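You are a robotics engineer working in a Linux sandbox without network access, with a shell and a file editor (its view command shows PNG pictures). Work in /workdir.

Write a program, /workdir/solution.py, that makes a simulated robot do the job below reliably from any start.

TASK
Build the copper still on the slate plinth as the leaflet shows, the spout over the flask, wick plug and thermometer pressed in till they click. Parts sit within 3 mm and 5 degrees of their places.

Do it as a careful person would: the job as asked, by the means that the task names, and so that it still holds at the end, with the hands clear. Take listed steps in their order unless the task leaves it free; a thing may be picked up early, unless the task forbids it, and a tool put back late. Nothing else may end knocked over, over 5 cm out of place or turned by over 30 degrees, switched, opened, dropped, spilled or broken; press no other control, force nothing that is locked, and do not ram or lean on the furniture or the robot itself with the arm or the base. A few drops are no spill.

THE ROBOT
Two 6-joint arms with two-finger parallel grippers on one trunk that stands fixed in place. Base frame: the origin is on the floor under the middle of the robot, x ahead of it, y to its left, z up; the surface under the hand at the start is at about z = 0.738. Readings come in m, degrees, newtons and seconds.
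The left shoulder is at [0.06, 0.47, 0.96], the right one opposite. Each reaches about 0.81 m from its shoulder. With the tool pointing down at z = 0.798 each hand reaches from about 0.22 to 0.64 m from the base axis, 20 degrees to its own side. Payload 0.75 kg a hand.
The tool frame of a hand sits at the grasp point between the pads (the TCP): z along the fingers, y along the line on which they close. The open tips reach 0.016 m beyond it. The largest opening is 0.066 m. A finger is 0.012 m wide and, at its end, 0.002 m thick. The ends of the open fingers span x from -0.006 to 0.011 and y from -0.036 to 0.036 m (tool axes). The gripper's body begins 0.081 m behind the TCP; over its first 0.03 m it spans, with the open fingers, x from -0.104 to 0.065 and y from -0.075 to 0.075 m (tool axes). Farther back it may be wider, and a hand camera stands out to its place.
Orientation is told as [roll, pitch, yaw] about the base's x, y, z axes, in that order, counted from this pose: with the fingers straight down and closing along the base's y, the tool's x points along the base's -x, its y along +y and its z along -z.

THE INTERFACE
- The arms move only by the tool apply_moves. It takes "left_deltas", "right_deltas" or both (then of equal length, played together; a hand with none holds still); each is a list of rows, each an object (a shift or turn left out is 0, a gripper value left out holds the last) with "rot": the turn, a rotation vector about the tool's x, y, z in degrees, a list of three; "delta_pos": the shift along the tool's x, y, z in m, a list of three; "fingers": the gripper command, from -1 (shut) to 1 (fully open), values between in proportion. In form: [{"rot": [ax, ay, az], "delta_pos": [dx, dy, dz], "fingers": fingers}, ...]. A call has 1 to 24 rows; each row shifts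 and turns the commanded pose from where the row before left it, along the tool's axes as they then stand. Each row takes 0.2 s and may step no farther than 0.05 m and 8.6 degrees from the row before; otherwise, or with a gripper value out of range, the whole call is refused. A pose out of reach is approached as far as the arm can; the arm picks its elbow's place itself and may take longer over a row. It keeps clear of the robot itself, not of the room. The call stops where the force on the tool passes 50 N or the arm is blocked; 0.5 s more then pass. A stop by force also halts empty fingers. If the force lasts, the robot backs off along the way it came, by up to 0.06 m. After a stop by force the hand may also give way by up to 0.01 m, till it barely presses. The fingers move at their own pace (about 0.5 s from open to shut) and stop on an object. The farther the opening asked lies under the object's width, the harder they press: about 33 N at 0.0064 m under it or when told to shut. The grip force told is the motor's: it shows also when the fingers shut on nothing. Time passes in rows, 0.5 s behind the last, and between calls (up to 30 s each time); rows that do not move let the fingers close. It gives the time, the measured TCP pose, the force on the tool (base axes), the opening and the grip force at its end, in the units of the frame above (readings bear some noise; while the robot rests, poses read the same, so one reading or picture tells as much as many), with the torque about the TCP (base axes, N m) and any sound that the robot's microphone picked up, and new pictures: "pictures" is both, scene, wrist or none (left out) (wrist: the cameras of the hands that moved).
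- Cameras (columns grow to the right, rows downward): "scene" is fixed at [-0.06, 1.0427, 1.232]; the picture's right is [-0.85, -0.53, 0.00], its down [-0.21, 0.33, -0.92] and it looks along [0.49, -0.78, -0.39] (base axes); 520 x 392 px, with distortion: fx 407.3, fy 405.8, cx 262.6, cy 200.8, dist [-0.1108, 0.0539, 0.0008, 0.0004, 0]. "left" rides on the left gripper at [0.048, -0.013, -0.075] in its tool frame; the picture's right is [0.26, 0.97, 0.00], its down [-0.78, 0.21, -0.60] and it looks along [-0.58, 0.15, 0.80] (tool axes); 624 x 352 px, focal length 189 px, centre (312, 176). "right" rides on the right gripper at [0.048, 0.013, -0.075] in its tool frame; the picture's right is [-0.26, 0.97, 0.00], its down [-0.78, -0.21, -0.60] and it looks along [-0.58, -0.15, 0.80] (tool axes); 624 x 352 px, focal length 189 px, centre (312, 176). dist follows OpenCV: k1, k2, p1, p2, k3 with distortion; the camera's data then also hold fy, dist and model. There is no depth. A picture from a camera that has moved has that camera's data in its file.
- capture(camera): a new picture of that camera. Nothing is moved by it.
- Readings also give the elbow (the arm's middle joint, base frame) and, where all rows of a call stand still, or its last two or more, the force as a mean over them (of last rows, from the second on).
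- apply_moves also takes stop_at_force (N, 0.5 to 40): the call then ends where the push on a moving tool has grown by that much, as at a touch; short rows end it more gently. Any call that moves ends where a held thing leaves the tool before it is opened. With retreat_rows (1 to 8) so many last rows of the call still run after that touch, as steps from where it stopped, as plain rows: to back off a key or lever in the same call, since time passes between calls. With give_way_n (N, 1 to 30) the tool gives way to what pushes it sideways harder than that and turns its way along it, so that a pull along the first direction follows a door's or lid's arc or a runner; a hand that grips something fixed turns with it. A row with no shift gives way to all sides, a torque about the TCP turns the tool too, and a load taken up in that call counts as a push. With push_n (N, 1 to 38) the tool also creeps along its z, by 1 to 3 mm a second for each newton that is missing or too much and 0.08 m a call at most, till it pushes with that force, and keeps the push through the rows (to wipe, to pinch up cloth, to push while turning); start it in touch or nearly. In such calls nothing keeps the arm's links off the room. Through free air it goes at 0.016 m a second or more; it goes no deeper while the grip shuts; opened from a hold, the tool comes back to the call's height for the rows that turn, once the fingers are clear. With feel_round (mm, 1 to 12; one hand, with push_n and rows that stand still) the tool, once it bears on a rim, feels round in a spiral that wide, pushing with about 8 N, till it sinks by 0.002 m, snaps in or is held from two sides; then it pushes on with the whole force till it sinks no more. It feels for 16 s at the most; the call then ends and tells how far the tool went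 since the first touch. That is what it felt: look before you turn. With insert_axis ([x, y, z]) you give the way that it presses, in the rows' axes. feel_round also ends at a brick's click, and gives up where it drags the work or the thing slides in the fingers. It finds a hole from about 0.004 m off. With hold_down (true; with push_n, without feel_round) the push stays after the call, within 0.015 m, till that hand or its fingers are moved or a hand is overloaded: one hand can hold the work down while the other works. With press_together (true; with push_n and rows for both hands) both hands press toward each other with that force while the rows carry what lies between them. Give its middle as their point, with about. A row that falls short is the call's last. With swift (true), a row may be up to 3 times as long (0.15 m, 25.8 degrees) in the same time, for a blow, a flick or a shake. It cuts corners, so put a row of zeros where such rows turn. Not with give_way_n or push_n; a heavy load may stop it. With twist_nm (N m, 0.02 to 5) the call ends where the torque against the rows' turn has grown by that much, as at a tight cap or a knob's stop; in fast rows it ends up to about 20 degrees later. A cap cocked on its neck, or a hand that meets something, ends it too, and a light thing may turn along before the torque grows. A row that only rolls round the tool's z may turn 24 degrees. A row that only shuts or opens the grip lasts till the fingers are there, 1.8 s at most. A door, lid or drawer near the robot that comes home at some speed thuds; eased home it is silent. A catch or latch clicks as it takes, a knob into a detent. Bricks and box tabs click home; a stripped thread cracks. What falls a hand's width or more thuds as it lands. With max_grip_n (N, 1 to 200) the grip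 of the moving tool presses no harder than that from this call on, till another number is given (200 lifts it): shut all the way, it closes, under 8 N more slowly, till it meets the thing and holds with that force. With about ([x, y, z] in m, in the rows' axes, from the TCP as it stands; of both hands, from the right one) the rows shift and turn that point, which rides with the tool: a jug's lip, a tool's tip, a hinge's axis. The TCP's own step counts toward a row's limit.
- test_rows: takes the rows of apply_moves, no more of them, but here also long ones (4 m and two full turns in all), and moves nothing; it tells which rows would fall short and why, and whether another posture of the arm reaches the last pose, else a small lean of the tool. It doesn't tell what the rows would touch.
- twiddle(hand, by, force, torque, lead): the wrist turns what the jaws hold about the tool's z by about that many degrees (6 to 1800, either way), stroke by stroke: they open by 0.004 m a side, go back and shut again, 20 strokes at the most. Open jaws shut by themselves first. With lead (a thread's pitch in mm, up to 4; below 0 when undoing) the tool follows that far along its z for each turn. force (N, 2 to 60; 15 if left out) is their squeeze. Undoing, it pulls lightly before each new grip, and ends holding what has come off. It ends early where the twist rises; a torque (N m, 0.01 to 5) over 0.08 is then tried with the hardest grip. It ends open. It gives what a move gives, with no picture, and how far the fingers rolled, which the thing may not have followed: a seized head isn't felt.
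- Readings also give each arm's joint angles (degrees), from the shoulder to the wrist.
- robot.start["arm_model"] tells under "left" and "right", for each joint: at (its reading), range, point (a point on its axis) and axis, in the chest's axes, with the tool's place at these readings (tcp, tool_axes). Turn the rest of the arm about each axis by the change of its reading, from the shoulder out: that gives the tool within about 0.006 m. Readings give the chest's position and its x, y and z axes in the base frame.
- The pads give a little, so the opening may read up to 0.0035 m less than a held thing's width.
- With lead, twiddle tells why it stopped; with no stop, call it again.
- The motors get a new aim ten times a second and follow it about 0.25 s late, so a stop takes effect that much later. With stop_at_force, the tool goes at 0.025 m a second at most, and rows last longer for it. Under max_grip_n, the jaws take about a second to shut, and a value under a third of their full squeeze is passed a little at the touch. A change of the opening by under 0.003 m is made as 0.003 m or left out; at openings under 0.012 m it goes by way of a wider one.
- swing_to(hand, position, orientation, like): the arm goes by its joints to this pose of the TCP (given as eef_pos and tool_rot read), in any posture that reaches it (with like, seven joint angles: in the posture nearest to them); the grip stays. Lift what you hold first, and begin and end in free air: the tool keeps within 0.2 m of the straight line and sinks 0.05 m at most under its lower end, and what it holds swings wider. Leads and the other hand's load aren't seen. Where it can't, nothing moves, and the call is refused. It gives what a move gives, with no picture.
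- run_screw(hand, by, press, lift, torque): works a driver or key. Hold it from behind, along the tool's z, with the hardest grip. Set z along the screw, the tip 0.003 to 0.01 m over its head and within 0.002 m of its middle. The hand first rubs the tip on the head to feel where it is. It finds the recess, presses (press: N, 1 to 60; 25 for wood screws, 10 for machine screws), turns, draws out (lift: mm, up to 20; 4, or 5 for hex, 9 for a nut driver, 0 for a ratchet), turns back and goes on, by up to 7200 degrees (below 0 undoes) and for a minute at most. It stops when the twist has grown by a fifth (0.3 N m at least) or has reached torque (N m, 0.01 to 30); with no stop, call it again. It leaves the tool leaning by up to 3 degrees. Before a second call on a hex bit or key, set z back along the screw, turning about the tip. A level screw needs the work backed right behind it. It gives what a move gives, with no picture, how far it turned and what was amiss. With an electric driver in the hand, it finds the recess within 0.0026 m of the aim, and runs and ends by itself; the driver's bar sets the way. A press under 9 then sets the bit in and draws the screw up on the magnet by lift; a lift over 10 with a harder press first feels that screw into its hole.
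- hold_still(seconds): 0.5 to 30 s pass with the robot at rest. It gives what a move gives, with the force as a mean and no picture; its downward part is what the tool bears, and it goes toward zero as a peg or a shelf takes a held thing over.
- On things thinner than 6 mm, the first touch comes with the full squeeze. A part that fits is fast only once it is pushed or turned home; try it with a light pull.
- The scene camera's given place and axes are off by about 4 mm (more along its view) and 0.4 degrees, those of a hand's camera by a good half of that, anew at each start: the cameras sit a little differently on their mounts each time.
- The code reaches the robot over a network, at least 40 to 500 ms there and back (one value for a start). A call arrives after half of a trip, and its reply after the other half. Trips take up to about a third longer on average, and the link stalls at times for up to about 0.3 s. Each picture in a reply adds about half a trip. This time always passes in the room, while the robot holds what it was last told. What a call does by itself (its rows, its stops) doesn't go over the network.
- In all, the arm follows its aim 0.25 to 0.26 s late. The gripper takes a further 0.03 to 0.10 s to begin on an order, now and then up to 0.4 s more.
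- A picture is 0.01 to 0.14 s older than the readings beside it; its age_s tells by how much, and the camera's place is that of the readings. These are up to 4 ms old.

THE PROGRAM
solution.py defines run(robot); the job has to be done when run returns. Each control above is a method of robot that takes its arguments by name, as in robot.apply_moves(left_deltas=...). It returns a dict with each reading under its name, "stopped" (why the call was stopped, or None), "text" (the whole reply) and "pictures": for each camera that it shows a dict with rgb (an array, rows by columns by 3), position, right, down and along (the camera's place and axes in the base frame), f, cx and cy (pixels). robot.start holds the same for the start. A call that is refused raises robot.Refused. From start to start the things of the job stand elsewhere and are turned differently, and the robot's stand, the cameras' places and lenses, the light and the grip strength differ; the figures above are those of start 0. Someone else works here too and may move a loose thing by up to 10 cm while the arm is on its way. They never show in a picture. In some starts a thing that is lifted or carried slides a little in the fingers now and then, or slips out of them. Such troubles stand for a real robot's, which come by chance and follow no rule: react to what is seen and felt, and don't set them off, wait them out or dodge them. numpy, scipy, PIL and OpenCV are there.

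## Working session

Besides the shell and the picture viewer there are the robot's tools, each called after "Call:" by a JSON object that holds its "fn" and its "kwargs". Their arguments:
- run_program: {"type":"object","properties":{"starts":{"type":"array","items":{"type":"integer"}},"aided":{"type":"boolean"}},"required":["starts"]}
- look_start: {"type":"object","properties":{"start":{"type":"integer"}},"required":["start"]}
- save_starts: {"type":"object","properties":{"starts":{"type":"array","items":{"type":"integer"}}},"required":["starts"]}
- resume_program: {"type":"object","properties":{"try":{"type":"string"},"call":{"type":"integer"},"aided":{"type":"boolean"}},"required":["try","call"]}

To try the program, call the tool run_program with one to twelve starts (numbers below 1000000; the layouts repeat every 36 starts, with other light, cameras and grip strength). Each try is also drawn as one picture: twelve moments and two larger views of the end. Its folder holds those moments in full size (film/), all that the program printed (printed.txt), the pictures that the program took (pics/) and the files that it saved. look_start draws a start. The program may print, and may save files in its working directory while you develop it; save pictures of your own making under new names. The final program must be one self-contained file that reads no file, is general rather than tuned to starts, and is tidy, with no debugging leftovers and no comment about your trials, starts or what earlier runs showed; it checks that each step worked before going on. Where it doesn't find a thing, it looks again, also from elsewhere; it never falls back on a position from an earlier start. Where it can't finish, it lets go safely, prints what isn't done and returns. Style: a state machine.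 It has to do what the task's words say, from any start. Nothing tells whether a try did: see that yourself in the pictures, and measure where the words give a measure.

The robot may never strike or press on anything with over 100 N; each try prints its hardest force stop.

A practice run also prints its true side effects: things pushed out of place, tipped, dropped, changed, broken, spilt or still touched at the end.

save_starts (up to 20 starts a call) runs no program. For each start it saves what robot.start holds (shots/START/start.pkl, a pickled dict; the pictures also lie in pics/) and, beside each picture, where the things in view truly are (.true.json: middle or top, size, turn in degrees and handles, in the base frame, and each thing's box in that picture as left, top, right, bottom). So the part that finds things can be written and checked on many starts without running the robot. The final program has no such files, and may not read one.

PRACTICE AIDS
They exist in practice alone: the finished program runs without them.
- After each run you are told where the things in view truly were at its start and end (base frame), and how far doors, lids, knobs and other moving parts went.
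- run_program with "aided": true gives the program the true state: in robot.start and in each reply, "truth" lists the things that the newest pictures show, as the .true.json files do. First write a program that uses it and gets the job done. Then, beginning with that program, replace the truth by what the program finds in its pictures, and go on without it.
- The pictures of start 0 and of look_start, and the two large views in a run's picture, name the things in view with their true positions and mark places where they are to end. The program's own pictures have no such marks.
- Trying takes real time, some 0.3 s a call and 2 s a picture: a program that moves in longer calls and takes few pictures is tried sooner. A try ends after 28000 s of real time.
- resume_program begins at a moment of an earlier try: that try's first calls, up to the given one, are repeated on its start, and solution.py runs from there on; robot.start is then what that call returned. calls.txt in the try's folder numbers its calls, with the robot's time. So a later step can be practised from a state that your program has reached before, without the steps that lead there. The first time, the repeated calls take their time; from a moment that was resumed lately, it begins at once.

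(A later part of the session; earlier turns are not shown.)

```bash
cd /workdir && cat src/e_fit.py src/f_arm.py
```

```text
# ---------------------------------------------------------------- fitting models to pictures

RANDOM = np.random.default_rng(0)


def scatter(shift, lean, height=None, spin=None, axis=UP):
    """Covariance of a pose: shift across and height along the axis (mm), lean and spin (degrees)."""
    along = np.outer(axis, axis)
    across = np.eye(3) - along
    S = np.zeros((6, 6))
    S[:3, :3] = (across * shift ** 2 + along * (shift if height is None else height) ** 2) * MM ** 2
    S[3:, 3:] = (across * lean ** 2 + along * (lean if spin is None else spin) ** 2) * math.radians(1) ** 2
    return S


def scan(view, edges, steps, pivot, blur):
    """Scores many small rigid steps (rows of six) by the edge ridges under the moved edge points."""
    stride = 1 + len(edges) // 200
    points, doubled = edges.points[::stride], edges.doubled()[::stride].astype(np.float32)
    back = inv(view.camera)
    R = back[:3, :3] @ Rotation.from_rotvec(steps[:, 3:]).as_matrix()
    local = (points - pivot) @ R.transpose(0, 2, 1) + apply(back, pivot + steps[:, :3])[:, None]
    uv = view.pixels(local.astype(np.float32))
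    ridges = sample(view.blurred(blur), uv[..., 0], uv[..., 1])
    inside = ((uv > 0) & (uv < view.size - 1)).all(-1)
    return ((ridges * doubled).sum(2) * inside).mean(1)


def search(view, edges, S, pivot, spread):
    """The step that suits the picture best, among those that the covariance S allows."""
    root = np.linalg.cholesky(S).T
    z = RANDOM.normal(size=(int(min(4000, 250 * spread)), 6)) * 1.2
    blurs = [b for b in (5, 3, 2) if b < 0.7 * spread] + [1.2, 1.2]
    for blur in blurs:
        best = z[np.argsort(0.003 * (z * z).sum(1) - scan(view, edges, z @ root, pivot, blur))[:24]]
        z = np.repeat(best, 16, axis=0)
        z += RANDOM.normal(size=z.shape) * RANDOM.random((len(z), 1)) * min(0.7, 1.5 * blur / spread)
    return best[0] @ root


@dataclass
class Match:
    """A body fitted to a picture."""
    body: Body
    step: np.ndarray
    covariance: np.ndarray
    support: float
    count: int
    surprise: float

    @property
    def merit(self):
        return self.support - 0.006 * max(self.surprise - 6, 0)


def fit(view, body, S, others=(), edges=None):
    """Moves the body, within the covariance S, till its edges lie on the picture's. None if it is out of sight."""
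    pivot, prior, step = body.middle, np.linalg.inv(S), np.zeros(6)
    edges = edges or Edges(view, body, others)
    if len(edges) < 15:
        return None
    J = edges.jacobian(pivot)
    spread = math.sqrt(np.mean(((J @ S) * J).sum(1)))
    if spread > 1.3:
        step = search(view, edges, S, pivot, spread)
    for reach in (4, 3, 2.5):
        if step.any():
            edges = Edges(view, body.at(nudged(body.T, step, pivot)), others)
        if len(edges) < 15:
            return None
        J, d = edges.jacobian(pivot + step[:3]), np.zeros(6)
        offsets, weights = edges.peaks(view, reach)
        for sigma in np.geomspace(0.55 * reach, 0.22 * reach, 6):
            w = weights * np.exp(-0.5 * ((offsets - (J @ d)[:, None]) / sigma) ** 2)
            agree = w.max(1)
            w /= (w.sum(1, keepdims=True) + 0.15) * 3.0 * max(sigma, 0.7) ** 2
            H = J.T @ (J * w.sum(1)[:, None]) + prior
            d = np.linalg.solve(H, J.T @ (w * offsets).sum(1) - prior @ step)
        step = np.r_[step[:3] + d[:3], rotvec(turn(d[3:]) @ turn(step[3:]))]
    return Match(body.at(nudged(body.T, step, pivot)), step, np.linalg.inv(H), agree.mean(), len(edges),
                 step @ prior @ step)


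# ---------------------------------------------------------------- the arms

SHOULDER = {"left": np.array([0.06, 0.47, 0.96]), "right": np.array([0.06, -0.47, 0.96])}
UPPER_ARM, FOREARM, HAND = np.array([0.06, 0.0, 0.3]), 0.3, 0.1998
Q_LOW = np.array([-125.0, -70.0, 20.0, -167.0, -97.0, -167.0])
Q_HIGH = np.array([125.0, 66.0, 168.0, 167.0, 118.0, 167.0])
REST = np.array([0.0, -45.0, 125.0, 0.0, 70.0, 0.0])
STIFFNESS = np.array([1.0, 1.6, 1.6, 0.4, 0.6, 0.3])        # N m per degree
WIDEST = 0.066
STATES = 2 * 15 + 6 * (len(SHAPES) + 3)

# One finger in the tool frame, with y counted outward from its pad.
FINGER_TIP = np.array([(-1, 0, 16), (8.2, 0, 16), (-1, 3, 16), (8.2, 3.5, 16)]) * MM
FINGER_HEEL = np.array([(-25.4, 6.5, -53), (18.9, 5, -34.5), (-25.4, 25, -53), (18.9, 23.7, -34.5)]) * MM
FINGER_ROOT = np.array([(x, y, z) for y in (6, 26) for x, z in
                        ((19, -34), (25.8, -44), (25.5, -53), (18.3, -75), (-18.3, -75), (-24, -53))]) * MM
FINGER_POINTS = np.vstack([FINGER_TIP + s * (FINGER_HEEL - FINGER_TIP) for s in (0, .08, .18, .3, .45, .7, 1)]
                          + [FINGER_ROOT])
# Balls (x, y, z, radius) that fill the right hand's body; the left hand is its mirror image.
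HAND_BALLS = np.array([(-80, 0, -115, 33), (-45, 0, -105, 22), (54, 14, -84, 14), (35, 14, -85, 8),
                       *[(0, y, -97, 30) for y in (-44, -15, 15, 44)],
                       (0, 0, -135, 36), (0, 0, -170, 34), (0, 0, -200, 36)]) * MM


def both_fingers(points, opening):
    return [(points + [0, opening / 2, 0]) * [1, side, 1] for side in (1, -1)]


def links(q):
    """Elbow, wrist and tool pose as seen from the shoulder, and the joints' axes (q in degrees, any leading shape)."""
    waist = rot(2, q[..., 0])
    fore = waist @ rot(1, q[..., 1] + q[..., 2])
    rolled = fore @ rot(2, q[..., 3])
    R = rolled @ rot(1, q[..., 4]) @ rot(2, q[..., 5])
    elbow = waist @ rot(1, q[..., 1]) @ UPPER_ARM
    wrist = elbow + FOREARM * fore[..., 2]
    T = np.zeros(q.shape[:-1] + (4, 4))
    T[..., :3, :3], T[..., :3, 3], T[..., 3, 3] = R, wrist + HAND * R[..., 2], 1.0
    axes = np.stack([waist[..., 2], waist[..., 1], waist[..., 1], fore[..., 2], rolled[..., 1], R[..., 2]], -2)
    return elbow, wrist, T, axes


def forward(shoulder, q):
    T = links(q)[2]
    T[..., :3, 3] += shoulder
    return T


def joint_jacobian(shoulder, q, point):
    """Shift of a point on the tool and turn of the tool, per degree of each joint."""
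    elbow, wrist, _, axes = links(q)
    levers = point - shoulder - np.array([0 * elbow] * 2 + [elbow] + [wrist] * 3)
    return np.vstack([np.cross(axes, levers).T, axes.T]) * math.radians(1)


def inverse(shoulder, T):
    """Joint angles for tool poses, for both ways of the wrist (axis -2); nan where out of reach."""
    R = T[..., :3, :3]
    w = T[..., :3, 3] - HAND * R[..., 2] - shoulder
    d, upper = np.linalg.norm(w, axis=-1), np.linalg.norm(UPPER_ARM)
    waist = np.degrees(np.arctan2(w[..., 1], w[..., 0]))
    lean = np.arctan2(np.hypot(w[..., 0], w[..., 1]), w[..., 2])
    with np.errstate(invalid="ignore"):
        lift = lean - np.arccos((upper ** 2 + d * d - FOREARM ** 2) / (2 * upper * d))
        fore = np.degrees(lean + np.arccos((FOREARM ** 2 + d * d - upper ** 2) / (2 * FOREARM * d)))
    lift = np.degrees(lift - math.atan2(UPPER_ARM[0], UPPER_ARM[2]))
    M = np.swapaxes(rot(2, waist) @ rot(1, fore), -1, -2) @ R
    first = np.degrees(np.arctan2(M[..., 1, 2], M[..., 0, 2]))
    bend = np.degrees(np.arccos(np.clip(M[..., 2, 2], -1, 1)))
    last = np.degrees(np.arctan2(M[..., 2, 1], -M[..., 2, 0]))
    return np.stack([np.stack([waist, lift, fore - lift, wrap(first + flip), side * bend, wrap(last + flip)], -1)
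                     for side, flip in ((1, 0), (-1, 180))], -2)


class Trouble(Exception):
    """A step did not work."""


class Arm:
    """One arm. Its joints truly stand some degrees off their readings; they are soft and stick,
    so the command has to lead them. Angles and poses given to it are true ones."""

    def __init__(self, robot, hand, index):
        self.robot, self.hand, self.index = robot, hand, slice(index, index + 15)
        self.errors = np.zeros(15)      # joint offsets, their part that goes with the posture, the shoulder's shift
        self.lead = np.array([[0.2, 0.0, 0.6, 0.4, 0.4, 0.4], [-0.2, -1.5, -0.6, -0.4, -0.4, -0.4]])
        self.way = np.zeros(6)
        self.balls = HAND_BALLS * [1, -1 if hand == "left" else 1, 1, 1]
        self.read(robot.start)
        self.aim, self.settled_at = self.q.copy(), self.q.copy()
        self.camera = self.load = None

    # What the arm's readings and estimated errors give.

    def read(self, reply):
        """Takes in the readings; the joint angles are sharpened by the finer reading of the TCP."""
        hand, side = self.hand, -1 if self.hand == "left" else 1
        self.opening = reply[hand + "_grip_width"]
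        self.wrench = np.r_[reply[hand + "_ft_force"], reply[hand + "_moment"]]
        q = np.array(reply[hand + "_joint angles"])[[0, 1, 3, 4, 5, 6]] * [side, 1, 1, side, 1, side]
        R = Rotation.from_euler("xyz", reply[hand + "_tool_rot"], degrees=True).as_matrix() * [-1, 1, -1]
        T = forward(SHOULDER[hand], q)
        weight = np.repeat([1 / (0.05 * MM), 1 / math.radians(0.05)], 3)
        J = joint_jacobian(SHOULDER[hand], q, T[:3, 3]) * weight[:, None]
        miss = np.r_[reply[hand + "_eef_pos"] - T[:3, 3], rotvec(R @ T[:3, :3].T)] * weight
        self.q = q + np.linalg.solve(J.T @ J + np.eye(6) / 0.05 ** 2, J.T @ miss)
        self.correct(0.0)

    def correct(self, change):
        self.errors += change
        self.bias = self.errors[:6] + self.errors[6:12]
        self.shoulder = SHOULDER[self.hand] + self.errors[12:]
        self.angles = self.q + self.bias
        self.T = forward(self.shoulder, self.angles)

    def jacobian(self, pivot):
        J, joints = np.zeros((6, STATES)), joint_jacobian(self.shoulder, self.angles, pivot)
        J[:, self.index] = np.hstack([joints, joints, np.eye(6, 3)])
        return J

    def solve(self, T):
        """Joint angles for tool poses, for both ways of the wrist; nan where they are out of range."""
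        q = inverse(self.shoulder, T)
        return np.where(((q - self.bias > Q_LOW) & (q - self.bias < Q_HIGH)).all(-1, keepdims=True), q, np.nan)

    def solve_near(self, T, near):
        """Joint angles for tool poses with the wrist bent the way it is in near."""
        return self.solve(T)[..., int(near[4] < 0), :]

    def body_balls(self, q):
        """Middles and radii of the balls that fill the hand and the arm."""
        elbow, wrist, T, _ = links(q)
        hand = self.balls[:, :3] @ np.swapaxes(T[..., :3, :3], -1, -2) + T[..., None, :3, 3]
        s = np.linspace(0, 0.86, 7)[:, None]
        arm = [elbow[..., None, :] + s * (wrist - elbow)[..., None, :], (0.4 + 0.6 * s[::2]) * elbow[..., None, :]]
        return np.concatenate([hand] + arm, -2) + self.shoulder, np.r_[self.balls[:, 3], np.full(11, 0.04)]

    def fingers(self):
        """The convex pieces of both fingers, in the base frame."""
        return [apply(self.T, finger) for piece in (np.vstack([FINGER_TIP, FINGER_HEEL]), FINGER_ROOT)
                for finger in both_fingers(piece, self.opening)]

    # Moving.

    def send(self, rows, **options):
        reply = self.robot.apply_moves(**{self.hand + "_deltas": rows}, **options)
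        self.read(reply)
        return reply

    def command(self, aims, pace=1.0):
        """Sends the commanded joint angles through the aims; gives the text of the replies."""
        rows, q0, text = [], self.aim, ""
        for q1 in aims:
            rough = links(np.linspace(q0, q1, 12))[2]
            length = np.linalg.norm(np.diff(rough[:, :3, 3], axis=0), axis=1).max() * 11
            angle = max(np.linalg.norm(rotvec(a[:3, :3].T @ b[:3, :3])) for a, b in zip(rough, rough[1:])) * 11
            count = math.ceil(max(length / 0.045, math.degrees(angle) / 8, np.abs(q1 - q0).max() / 9, 1e-3) / pace)
            qs = np.linspace(q0, q1, count + 1)
            poses = links(qs)[2]
            for q, a, b in zip(qs[1:], poses, poses[1:]):
                step = inv(a) @ b
                rows.append((q, {"delta_pos": step[:3, 3].tolist(), "rot": np.degrees(rotvec(step)).tolist()}))
            q0 = q1
        for i in range(0, len(rows), 24):
            batch = rows[i:i + 24]
            reply = self.send([row for _, row in batch])
            self.aim = batch[-1][0]
            text += reply["text"]
            if reply["stopped"] or "out of reach" in reply["text"]:
                self.swing(self.angles)
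                raise Trouble(f"the {self.hand} arm fell short ({reply['stopped'] or 'out of reach'})")
        return text

    def swing(self, angles):
        """Goes to the angles by the robot's own joint move, which also passes a straight wrist."""
        q, side = angles - self.bias, -1 if self.hand == "left" else 1
        T = forward(SHOULDER[self.hand], q)
        turned = Rotation.from_matrix(T[:3, :3] * [-1, 1, -1]).as_euler("xyz", degrees=True)
        like = np.insert(q * [side, 1, 1, side, 1, side], 2, 0.0)
        try:
            self.read(self.robot.swing_to(hand=self.hand, position=T[:3, 3].tolist(), orientation=turned.tolist(),
                                          like=like.tolist()))
        except self.robot.Refused as refusal:
            raise Trouble(f"the {self.hand} arm could not swing ({refusal})")
        self.aim, self.way = q, np.zeros(6)

    def follow(self, path, pace=1.0, learn=True):
        """Moves the joints through the path of angles, each command leading its joint by what it needs."""
        aims, aim, way = [], self.aim, self.way.copy()
        q = start = self.q
        for target in np.array(path) - self.bias:
            moving = np.abs(target - q) > 0.02
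            way = np.where(moving, np.sign(target - q), way)
            aim = np.where(moving, target + np.where(way > 0, *self.lead), aim)
            q = np.where(moving, target, q)
            aims.append(aim)
        self.command(aims, pace)
        lead, self.way = self.aim - self.q, way
        for j in np.flatnonzero(way * learn):
            k = int(way[j] < 0)
            if abs(self.q[j] - start[j]) > 0.06 or (lead[j] - self.lead[k, j]) * way[j] > 0:
                self.lead[k, j] = np.clip(lead[j], -3.5, 3.5)

    def travel(self, route):
        for q in route:
            if q[4] * self.angles[4] > 0 and min(abs(q[4]), abs(self.angles[4])) > 10:
                self.follow([q])
            else:
                for piece in np.linspace(self.angles, q, 2 + int(np.abs(q - self.angles).max() / 60))[1:]:
                    self.swing(piece)

    def line(self, goal, pace=0.5, learn=True):
        """Takes the tool straight to a pose nearby."""
        start, tcp = self.T, self.T[:3, 3]
        step = np.r_[goal[:3, 3] - tcp, rotvec(goal[:3, :3] @ start[:3, :3].T)]
        shares = np.linspace(0, 1, 2 + int(np.linalg.norm(step[:3]) / 0.012))[1:]
        path = self.solve_near(np.array([nudged(start, s * step, tcp) for s in shares]), self.angles)
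        if not (np.abs(np.diff(np.vstack([self.angles, path]), axis=0)) < 40).all():
            raise Trouble(f"the {self.hand} arm has no straight way")
        self.follow(path, pace, learn)

    def miss(self, goal, point):
        """The step that would take the tool to the goal, told at a point that rides with the tool."""
        carried = goal @ inv(self.T)
        return np.r_[apply(carried, point) - point, rotvec(carried)]

    def settle(self, goal, point, across, upright=1.5, lean=0.8):
        """Corrects the pose by the fewest joints that do it, till a point (in the tool frame) is in its place.

        The tolerances are in mm and degrees. Gives how far the point is still off across."""
        weight = 1 / np.array([across * MM] * 2 + [upright * MM] + [math.radians(lean)] * 3)
        for attempt in range(9):
            miss = self.miss(goal, apply(self.T, point)) * weight
            off = max(math.hypot(*miss[:2]), abs(miss[2]), np.linalg.norm(miss[3:]))
            if off < 1 + 0.12 * attempt:
                break
            J = joint_jacobian(self.shoulder, self.angles, apply(self.T, point)) * weight[:, None]
            choices = []
            for mask in range(1, 64):
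                A = J * [mask >> j & 1 for j in range(6)]
                dq = np.linalg.solve(A.T @ A + np.eye(6) * 0.05, A.T @ miss)
                choices.append((np.sum((miss - A @ dq) ** 2) + np.sum(A * A) * 0.08 ** 2 + 0.05 * dq @ dq, mask, dq))
            self.follow([self.angles + min(choices)[2]])
        return np.linalg.norm(self.miss(goal, apply(self.T, point))[:2])

    def push(self, force, point, anchor):
        """Presses down harder by so many newtons at a point, and steers the tool back over the anchor pose."""
        J = joint_jacobian(self.shoulder, self.angles, point)
        miss = self.miss(anchor, point) * [1, 1, 0, 1, 1, 1]
        weighted = J * np.repeat([1, 0.15], 3)[:, None]
        back = np.linalg.solve(weighted.T @ weighted + 2e-7 * np.eye(6), weighted.T @ (miss * np.repeat([1, 0.15], 3)))
        return self.command([self.aim - force * J[2] / math.radians(1) / STIFFNESS + 0.7 * back], pace=0.4)

    def grip(self, opening):
        self.send([{"fingers": float(np.clip(2 * opening / WIDEST - 1, -1, 1))}])
```

```bash
cd /workdir && cat src/g_world.py
```

```text
# ---------------------------------------------------------------- what is known of the room

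MOUNT = {hand: pose([0.0478, side * 0.0125, -0.0747], Rotation.from_matrix(np.array(
    [[-side * 0.2558, 0.9667, 0], [-0.7757, -side * 0.2052, -0.5968], [-0.577, -side * 0.1528, 0.8023]]).T).as_matrix())
    for hand, side in (("left", -1), ("right", 1))}
POSTURE_ERROR = np.array([0.15, 0.25, 0.25, 0.3, 0.3, 0.3])
BALL = unit(np.array([(x, y, z) for x in (-1, 0, 1) for y in (-1, 0, 1) for z in (-1, 0, 1) if x or y or z]))


class FingerEdges(Shape):
    """The outline of the open fingers, by which a camera's place on its hand is measured."""

    def __init__(self):
        lines = [(FINGER_TIP[0], FINGER_TIP[1], 0.1, 0.9, 6), (FINGER_TIP[3], FINGER_HEEL[3], 0.03, 0.8, 40),
                 (FINGER_TIP[0], FINGER_HEEL[0], 0.03, 0.7, 40)]
        points = np.vstack([a + np.linspace(s0, s1, n)[:, None] * (b - a) for a, b, s0, s1, n in lines])
        runs = np.vstack([np.tile(unit(b - a), (n, 1)) for a, b, _, _, n in lines])
        runs = np.vstack([runs, runs * [1, -1, 1]])
        self.creases = np.hstack([np.vstack(both_fingers(points, WIDEST)), runs, runs])
        self.solids = self.back = ()
        self.middle, self.radius = np.zeros(3), 0.0


class Thing:
    """A pose that hangs on a parent (an arm, another thing or nothing), with six entries in the world's covariance."""

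    def __init__(self, name, parent, local, index):
        self.name, self.parent, self.local, self.index = name, parent, local, slice(index, index + 6)
        self.shape = SHAPES.get(name)
        self.known = False          # its place is known
        self.built = False          # it sits where the leaflet shows it

    @property
    def T(self):
        return self.parent.T @ self.local if self.parent else self.local

    @property
    def body(self):
        return Body(self.name, self.shape, self.T)

    def own_jacobian(self, pivot):
        T = self.T
        R = T[:3, :3]
        return np.block([[R, np.cross(R.T, pivot - T[:3, 3]).T], [0 * R, R]])

    def jacobian(self, pivot):
        J = self.parent.jacobian(pivot) if self.parent else np.zeros((6, STATES))
        J[:, self.index] = self.own_jacobian(pivot)
        return J

    def correct(self, change):
        self.local = self.local @ pose(change[:3], turn(change[3:]))


class World:
    """One Kalman filter over the arms' errors, the cameras' mounts, the table and all things on it."""

    def __init__(self, robot):
        self.robot, self.P = robot, np.zeros((STATES, STATES))
        self.arms = [Arm(robot, "left", 0), Arm(robot, "right", 15)]
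        indices = iter(range(30, STATES, 6))
        self.table = Thing("table", None, pose([0.45, 0, 0.74]), next(indices))
        self.P[self.table.index, self.table.index] = scatter(0, 0, height=10)
        self.things = {name: Thing(name, self.table, np.eye(4), next(indices)) for name in SHAPES}
        for arm in self.arms:
            self.P[arm.index, arm.index] = np.diag(np.r_[1.2, 1.2, 1.2, 3, 3, 3, POSTURE_ERROR, [4 * MM] * 3] ** 2)
            arm.camera = Thing("camera", arm, MOUNT[arm.hand], next(indices))
            self.P[arm.camera.index, arm.camera.index] = scatter(1.4, 0.25, height=3)
        self.frames = [*self.arms, *[arm.camera for arm in self.arms], self.table, *self.things.values()]

    def other(self, arm):
        return self.arms[arm is self.arms[0]]

    def bodies(self, *without):
        return [t.body for t in self.things.values() if t.known and t not in without]

    # The filter.

    def update(self, H, S, step, after=0.0):
        """Takes in that the quantities H x, of covariance S, were found at step with the covariance after."""
        K = np.linalg.solve(S, H @ self.P).T
        self.P -= K @ (S - after) @ K.T
        self.P = (self.P + self.P.T) / 2
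        change = K @ step
        for frame in self.frames:
            frame.correct(change[frame.index])

    def loosen(self, thing, S):
        """The thing may have moved: adds a covariance, told in base axes about its middle."""
        back = np.linalg.inv(thing.own_jacobian(thing.body.middle))
        self.P[thing.index, thing.index] += back @ S @ back.T

    def drift(self, arm, least=0.0):
        """The part of the arm's errors that goes with its posture changes as it moves."""
        keep = math.exp(-np.sum((arm.q - arm.settled_at) ** 2) / 35 ** 2 - least)
        arm.settled_at, i = arm.q.copy(), slice(arm.index.start + 6, arm.index.start + 12)
        self.P[i] *= keep
        self.P[:, i] *= keep
        self.P[i, i] += np.diag(POSTURE_ERROR ** 2) * (1 - keep ** 2)
        arm.correct(np.r_[np.zeros(6), arm.errors[6:12] * (keep - 1), np.zeros(3)])

    def hang(self, thing, parent):
        """From now on the thing moves with that parent."""
        T = thing.T
        old = thing.jacobian(T[:3, 3]) - parent.jacobian(T[:3, 3])
        A = np.eye(STATES)
        A[thing.index] = np.linalg.solve(thing.own_jacobian(T[:3, 3]), old)
        self.P = A @ self.P @ A.T
        thing.parent, thing.local = parent, inv(parent.T) @ T

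    def put(self, thing, T, S, parent=None):
        """Forgets where the thing was: it is at T, within the covariance S, on the parent or the table."""
        thing.parent = parent or self.table
        thing.local, thing.known = inv(thing.parent.T) @ T, True
        self.P[thing.index] = self.P[:, thing.index] = 0
        self.loosen(thing, S)

    def tie(self, thing, frame, T, pivot, noise):
        """Takes in that the thing is at T, which moves with the frame, within the noise (about the pivot)."""
        H = thing.jacobian(pivot) - frame.jacobian(pivot)
        carried = T @ inv(thing.T)
        self.update(H, H @ self.P @ H.T + noise, np.r_[apply(carried, pivot) - pivot, rotvec(carried)])

    def doubt(self, thing, frame, pivot):
        """The covariance of a thing's pose as seen from a frame."""
        H = thing.jacobian(pivot) - frame.jacobian(pivot)
        return H @ self.P @ H.T

    # Pictures.

    def picture(self, arm):
        """A new picture, with the hands masked out."""
        for each in self.arms:
            self.drift(each)
        other = self.other(arm)
        balls = [middle + radius * BALL for middle, radius in zip(*other.body_balls(other.angles))]
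        picture = self.robot.capture(camera=arm.hand)["pictures"][arm.hand]
        return View(picture, arm.camera.T, arm.fingers() + other.fingers() + balls)

    def measure_mount(self, arm):
        """Finds the camera's place on the hand from the open fingers in its picture."""
        view = View(self.robot.capture(camera=arm.hand)["pictures"][arm.hand], arm.camera.T)
        H = arm.jacobian(arm.T[:3, 3]) - arm.camera.jacobian(arm.T[:3, 3])
        S = H @ self.P @ H.T + scatter(0.2, 0.05)
        match = fit(view, Body("fingers", FingerEdges(), arm.T), S)
        if match and match.support > 0.5:
            self.update(H, S, match.step, match.covariance)
            return True
        return False

    def match(self, arm, view, thing, slack=None):
        """Fits one thing to the view and takes in the result; slack is a covariance by which it may have moved.

        Gives True if it is there, False if it isn't and None if the view can't tell."""
        body, view.camera = thing.body, arm.camera.T
        others, sight = self.bodies(thing), body.middle - view.camera[:3, 3]
        distance, edges = np.linalg.norm(sight), Edges(view, body, others)
        H = thing.jacobian(body.middle) - arm.camera.jacobian(body.middle)
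        S = H @ self.P @ H.T + scatter(0.2 + 1.2 * distance, 0.02 / body.shape.radius, 0.3 + 4 * distance,
                                       axis=sight / distance)
        match = fit(view, body, S, others, edges)
        if match and slack is not None and match.merit < 0.7:
            moved = fit(view, body, S + slack, others, edges)
            if moved and moved.merit > max(match.merit + 0.1, 0.35):
                match, S = moved, S + slack
                self.loosen(thing, slack)
        self.note(thing, match)
        if match is None or match.merit < 0.27:
            return False if match and match.count > 50 else None
        self.update(H, S, match.step, match.covariance)
        return True

    def note(self, thing, match):
        pass

    def look(self, arm, slack=None):
        """Takes a picture and fits all known things to it; gives the view and what it told of each."""
        view, seen, slack = self.picture(arm), {}, dict(slack or {})
        for each in self.arms:
            if each.load:
                self.loosen(each.load, scatter(0.2, 0.25))
                slack[each.load] = scatter(3, 1, 0.2, 6, axis=each.T[:3, 1])
        shown = [(len(Edges(view, t.body, self.bodies(t), cell=4)), t) for t in self.things.values() if t.known]
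        for count, thing in sorted(shown, key=lambda pair: -pair[0]):
            if count >= 12:
                seen[thing] = self.match(arm, view, thing, slack.get(thing))
        view.camera = arm.camera.T
        return view, seen

    # Taking and leaving things.

    def take(self, arm, thing, pad):
        """The fingers have shut on the thing: it lies square between the pads at that point and rides along."""
        self.drift(arm, 0.03)
        self.hang(thing, arm)
        arm.load, thing.built, across = thing, False, arm.T[:3, 1]
        self.loosen(thing, scatter(0.4, 1.5, 2.0, 0.7, axis=across))
        T = thing.T
        axis, pad = T[:3, 2], apply(arm.T, pad)
        point = T[:3, 3] + axis * ((pad - T[:3, 3]) @ axis)
        squared = turn_between(axis, axis - across * (axis @ across))
        T = nudged(T, np.r_[across * ((pad - point) @ across), rotvec(squared)], point)
        noise = scatter(100, 0, 0.3, axis=across) + scatter(0, 100, 0, 0.5, axis=unit(np.cross(across, axis)))
        self.tie(thing, arm, T, point, noise)

    def leave(self, arm, parent):
        """The fingers have opened: the load stays on the parent."""
        self.drift(arm, 0.03)
        self.hang(arm.load, parent)
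        arm.load = None
```

```bash
cd /workdir && cat src/h_plan.py
```

```text
# ---------------------------------------------------------------- keeping clear

PLATFORM = np.array([(-1.0, -1.0, 0.0), (0.185, 1.0, 0.84)])
FAR = 0.03


class Space:
    """What one arm, with its fingers so far open, has to keep clear of."""

    def __init__(self, world, arm, opening, bodies, load=None, partner_at=()):
        self.arm, self.bodies, self.floor = arm, bodies, world.table.T[2, 3]
        self.points = np.vstack(both_fingers(FINGER_POINTS, opening))
        if load:
            points = load.shape.points
            self.points = np.vstack([self.points, apply(inv(arm.T) @ load.T, points[::1 + len(points) // 90])])
        partner, self.partner = world.other(arm), np.zeros((0, 4))
        fingers = np.vstack(both_fingers(np.array([(3, 4, 4), (0, 10, -22), (0, 15, -55)]) * MM, partner.opening))
        for q in partner_at:
            self.partner = np.vstack([self.partner, np.column_stack(partner.body_balls(q)),
                                      np.c_[apply(forward(partner.shoulder, q), fingers), [0.016, 0.022, 0.03] * 2]])

    def gaps(self, q):
        """For each row of joint angles the distance to each obstacle, up to FAR."""
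        T = forward(self.arm.shoulder, q)
        middles, radii = self.arm.body_balls(q)
        points = np.concatenate([self.points @ np.swapaxes(T[:, :3, :3], 1, 2) + T[:, None, :3, 3], middles], 1)
        radii = np.r_[np.zeros(len(self.points)), radii + 4 * MM] * np.ones((len(q), 1))
        columns = [points[..., 2] - self.floor - radii, box_distance(points, *PLATFORM) - radii]
        flat, radii = points.reshape(-1, 3), radii.ravel()
        if len(self.partner):
            columns.append((cdist(flat, self.partner[:, :3]) - self.partner[:, 3]).min(1) - radii - 0.012)
        spans = cdist(flat, np.reshape([body.middle for body in self.bodies], (-1, 3))) - radii[:, None]
        for body, span in zip(self.bodies, spans.T):
            gap = np.full(len(flat), FAR)
            k = np.flatnonzero(span < body.shape.radius + FAR)
            gap[k] = body.shape.distance(apply(inv(body.T), flat[k]), radii[k] + FAR) - radii[k]
            columns.append(gap)
        return np.minimum(np.stack([c.reshape(len(q), -1).min(1) for c in columns], 1), FAR)

    def route(self, goal):
        """Joint angles to pass, in straight joint moves, from where the arm stands to the goal."""
        arm, ends = self.arm, np.array([self.arm.angles, goal])
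        poses, end_gaps = forward(arm.shoulder, ends), self.gaps(ends)
        nodes = list(ends)
        for q, T in zip(ends, poses):
            back = unit((arm.shoulder - T[:3, 3]) * [1, 1, 0])
            moves = [(4, 0), (8, 0), (13, 0), (19, 0), (26, 0), (5, 5), (10, 5), (17, 8), (25, 10), (3, 12), (12, 16)]
            nodes += list(arm.solve_near(np.array([shifted(T, (a * UP + b * back) / 100) for a, b in moves]), q))
            for wrist in (ends[0, 3:], ends[1, 3:], (0, 45, ends[0, 5]), (0, 45, ends[1, 5])):
                nodes += [np.r_[q[0], -25, 105, wrist], np.r_[q[0], -20, 70, wrist]]
        nodes = np.array([q for q in nodes if np.isfinite(q).all()])

        def clear(qs):
            T = forward(arm.shoulder, qs)
            away = cdist(T[:, :3, 3], poses[:, :3, 3]) + 0.001 * np.abs(qs[:, None, 3:] - ends[:, 3:]).max(2)
            need = np.minimum((np.minimum(0.7 * end_gaps, end_gaps - MM) + 0.15 * away[..., None]).min(1), 0.022)
            return (self.gaps(qs) >= need).all(1)

        nodes = nodes[np.r_[True, True, clear(nodes[2:])]]
        spans = np.abs(nodes[:, None] - nodes) * [1.0, 1.0, 0.7, 0.35, 0.35, 0.25]
        costs, tested = np.linalg.norm(spans, axis=2) + 8.0, set()
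        costs += 60.0 * (nodes[:, None, 4] * nodes[:, 4] < 0) * (1 + 2 * (np.minimum(
            *np.meshgrid(*[forward(arm.shoulder, nodes)[:, 2, 3]] * 2)) < self.floor + 0.25))
        while True:
            lengths, before = dijkstra(costs, indices=1, return_predecessors=True)
            if not np.isfinite(lengths[0]):
                raise Trouble(f"the {arm.hand} arm finds no free way")
            path = [0]
            while path[-1] != 1:
                path.append(before[path[-1]])
            for i, j in zip(path, path[1:]):
                if (i, j) not in tested:
                    tested.add((i, j))
                    if not clear(np.linspace(nodes[i], nodes[j], 4 + int(spans[i, j].sum() / 1.5))[1:-1]).all():
                        costs[i, j] = costs[j, i] = np.inf
                        break
            else:
                return nodes[path[1:]]


def strain(arm, q):
    """The cost of joint angles near their limits, a stretched elbow or a straight wrist."""
    q = q - arm.bias
    room = np.minimum(q - Q_LOW, Q_HIGH - q) / [15, 10, 22, 25, 12, 20]
    room = np.concatenate([room, (np.abs(q[..., 4:5]) - 12) / 20], -1)
    return np.where((room > 0).all(-1), (2.5 * np.maximum(1 - room, 0) ** 2).sum(-1), np.inf)


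# ---------------------------------------------------------------- choosing grips and ways

PITCHES = np.array([-100, -88, -76, -66, -56, -45, -30, -15, 0, 12, 24, 36, 46, 55, 63, 70, 77, 84, 92, 100, 115, 130])
TURNS = np.arange(0, 360, 15)


def grips(step):
    """Tool poses in the part's frame, by pitch about the line of the pads and turn about the part's axis."""
    R = rot(2, TURNS)[None] @ rot(1, 180 - PITCHES)[:, None]
    G = np.zeros(R.shape[:2] + (4, 4))
    G[..., :3, :3], G[..., 3, 3] = R, 1.0
    G[..., :3, 3] = (step.band * UP - R @ pad_point(step) / MM) * MM
    return G


def pad_point(step):
    """Where the part's axis passes between the pads, in the tool frame."""
    return np.array([3.6 - 0.07 * step.reach, 0, 16 - step.reach]) * MM


def open_for(step):
    return min(WIDEST, (step.width + (11 if step.name == "wick" else 16)) * MM)


def levelled(step, T):
    """The same pose of a round part, told with its y axis level."""
    if step.keyed:
        return T
    level = np.cross(UP, T[:3, 2]) if abs(T[2, 2]) < 0.97 else np.array([0.0, 1.0, 0.0])
    y = T[:3, :3].T @ level
    return T @ pose(rotation=rot(2, heading(y) - 90))


def rate(space, tools, rise):
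    """Cost and joint angles (for both ways of the wrist) of tool poses that are reached from above."""
    arm = space.arm
    qs = [arm.solve(tools + np.outer([0, 0, s * rise, 0], [0, 0, 0, 1])) for s in (0, 0.35, 1)]
    lean = np.degrees(np.arccos(np.clip(-tools[..., 2, 2], -1, 1)))
    cost = strain(arm, qs[0]) + 0.5 * strain(arm, qs[2]) + (lean[..., None] / 55) ** 2
    cost[~(np.abs(qs[2] - qs[0]).max(-1) < 40)] = np.inf
    for q, least in zip(qs, (1.0 * MM, 1.0 * MM, 6 * MM)):
        k = np.isfinite(cost)
        if k.any():
            gaps = space.gaps(q[k])
            crowding = (1.2 * np.maximum(1 - gaps / 0.016, 0) ** 3).sum(1)
            cost[k] += np.where(gaps.min(1) > least, crowding, np.inf)
    return cost, qs[0]


@dataclass
class Leg:
    """One move of a part by one arm."""
    arm: Arm
    grip: np.ndarray        # the tool's pose in the part's frame
    pick: np.ndarray        # joint angles at the pick
    goal: np.ndarray        # where the part goes
    final: bool
    cost: float
    place: np.ndarray = None


def pick_rise(step):
    return (SHAPES[step.name].high[2] / MM - step.band + step.reach + 22) * MM


def seat_rise(step):
    return max((step.depth + step.over + 26) * MM, pick_rise(step))


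def pair(step, arm, picks, places, goal, final):
    """The best pick and place that share a grip."""
    (c0, q0), (c1, q1) = picks, places
    best = Leg(arm, None, None, goal, final, np.inf)
    for p in range(len(PITCHES)):
        a, b = np.argwhere(np.isfinite(c0[p])), np.argwhere(np.isfinite(c1[p]))
        if len(a) and len(b):
            qa, qb = q0[p][tuple(a.T)], q1[p][tuple(b.T)]
            cost = c0[p][tuple(a.T)][:, None] + 1.3 * c1[p][tuple(b.T)] + 1.5 * (a[:, 1:] != b[:, 1])
            cost += cdist(qa[:, 3:], qb[:, 3:], "cityblock") / 250 + np.abs(qa[:, 3:] - REST[3:]).sum(1)[:, None] / 400
            if step.keyed:
                cost[a[:, :1] != b[:, 0]] = np.inf
            i, j = np.unravel_index(np.argmin(cost), cost.shape)
            if cost[i, j] < best.cost:
                best = Leg(arm, grips(step)[p, a[i, 0]], qa[i], goal, final, cost[i, j])
    return best


def free_spots(world, step, count=7):
    """Places on the table, within reach of both arms, where the part can be put down."""
    thing, floor = world.things[step.name], world.table.T[2, 3]
    spots = np.stack(np.meshgrid(np.arange(0.25, 0.62, 0.015), np.arange(-0.27, 0.28, 0.015), [floor]), -1).reshape(-1, 3)
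    taken = np.vstack([apply(b.T, b.shape.points[::3]) for b in world.bodies(thing)])
    room = cKDTree(taken[:, :2]).query(spots[:, :2])[0] - np.abs(thing.shape.points[:, 1]).max()
    reach = np.max([np.linalg.norm((spots - arm.shoulder)[:, :2], axis=1) for arm in world.arms], axis=0)
    merit = np.where(room > 0.018, np.minimum(room, 0.05) - 0.3 * reach, -np.inf)
    chosen = []
    while len(chosen) < count and np.isfinite(merit.max()):
        chosen.append(spots[np.argmax(merit)])
        merit[np.linalg.norm(spots - chosen[-1], axis=1) < 0.055] = -np.inf
    return chosen


def rests(world, step, spot):
    """Poses in which the part stays put at a spot on the table."""
    if step.name == "pipe":
        return []
    if step.clicks:
        lying = pose([0, 0, step.width * MM / 2], rot(1, 90)) @ at(z=-step.band)
        return [pose(spot, rot(2, a)) @ lying for a in (0, 90, 180, 270)]
    if not step.keyed:
        return [pose(spot)]
    taken = cKDTree(np.vstack([apply(b.T, b.shape.points[::3]) for b in world.bodies(world.things[step.name])])[:, :2])
    poses = [pose(spot, rot(2, a)) for a in range(0, 360, 60)]
    return [T for T in poses if taken.query(apply(T, SHAPES[step.name].points)[:, :2])[0].min() > 0.018]


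def seat_pose(world, step):
    """Where the part is to sit, on the parts as they stand."""
    things = world.things
    T = pose((things[step.base].T @ step.seat)[:3, 3], things["plinth"].T[:3, :3])
    if step.name == "pipe":
        span = apply(things["coil"].T, [0, 0, 0.094]) - T[:3, 3]
        T[:3, :3] = rot(2, heading(span))
        T[:3, 3] += T[:3, 0] * (np.linalg.norm(span[:2]) - PIPE_SPAN * MM) / 2
    return T


def plan(world, step):
    """The next leg of a part's way to its seat: straight there, or to a spot where it is gripped anew."""
    thing, G = world.things[step.name], grips(step)
    others = world.bodies(thing)

    def options(T, rise):
        body = thing.body.at(T)
        return [rate(Space(world, arm, open_for(step), others + [body]), T @ G, rise) for arm in world.arms]

    seat = seat_pose(world, step)
    picks, seats = options(levelled(step, thing.T), pick_rise(step)), options(seat, seat_rise(step))
    legs = [pair(step, arm, a, b, seat, True) for arm, a, b in zip(world.arms, picks, seats)]
    if min(leg.cost for leg in legs) > 6:
        for rest in (T for spot in free_spots(world, step) for T in rests(world, step, spot)):
            there = options(rest, pick_rise(step))
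            onward = min(pair(step, arm, a, b, seat, True).cost for arm, a, b in zip(world.arms, there, seats))
            for arm, a, b in zip(world.arms, picks, there):
                leg = pair(step, arm, a, b, rest, False)
                leg.cost = 0.55 * leg.cost + onward + 1.5
                legs.append(leg)
    best = min(legs, key=lambda leg: leg.cost)
    if not np.isfinite(best.cost):
        raise Trouble(f"no grip takes the {step.name} to its place")
    best.grip = inv(thing.T) @ levelled(step, thing.T) @ best.grip
    return best


def plan_carry(world, step, arm, goal, rise):
    """The turn about its axis with which the held part is best put at the goal, and the joint angles there."""
    thing = arm.load
    hold = inv(thing.local)
    spins = [0.0] if step.keyed else np.arange(0, 360, 7.5) + 90 - heading(hold[:3, 1])
    spins = np.array([pose(rotation=rot(2, a)) for a in spins])
    space = Space(world, arm, open_for(step), world.bodies(thing))
    cost, q = rate(space, goal @ spins @ hold, rise)
    cost = cost + np.abs(q - arm.angles)[..., 3:].sum(-1) / 300 + 1.2 * (q[..., 4] * arm.angles[4] < 0)
    i, j = np.unravel_index(np.argmin(np.nan_to_num(cost, nan=np.inf)), cost.shape)
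    if not np.isfinite(cost[i, j]):
        raise Trouble(f"the {step.name} can't be set down as it is held")
    return spins[i], q[i, j]


def viewpoints(world, arm, space, point, beside=None):
    """Joint angles from which the arm's camera sees a point, best first; beside is a direction to look across."""
    d, high, around, roll = (a.ravel() for a in np.meshgrid(
        [0.15, 0.18, 0.22, 0.27, 0.33, 0.4, 0.48], [10, 22, 35, 50, 65], np.arange(0, 360, 18), [0, -35, 35, 140, 220]))
    R = rot(2, around) @ rot(1, 90 + high) @ rot(2, 90 + roll)
    cameras = np.tile(np.eye(4), (len(d), 1, 1))
    cameras[:, :3, :3], cameras[:, :3, 3] = R @ rot(0, -12), point - d[:, None] * R[:, :, 2]
    q = arm.solve(cameras @ inv(arm.camera.local))
    cost = d / 0.07 + ((high - 25) / 30) ** 2
    if beside is not None:
        cost += 1.2 * (R[:, :2, 2] @ unit(beside[:2])) ** 2
    cost = cost[:, None] + strain(arm, q) + np.abs(q[..., 3:] - REST[3:]).sum(-1) / 150 + 2.0 * (q[..., 4] < 0)
    order = np.argsort(np.nan_to_num(cost, nan=np.inf).ravel())[:np.isfinite(cost).sum()]
    for start in range(0, min(len(order), 800), 80):
        batch = order[start:start + 80]
        for k in batch[space.gaps(q.reshape(-1, 6)[batch]).min(1) > 0.024]:
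            yield q.reshape(-1, 6)[k], cameras[k // 2, :3, 3]
```

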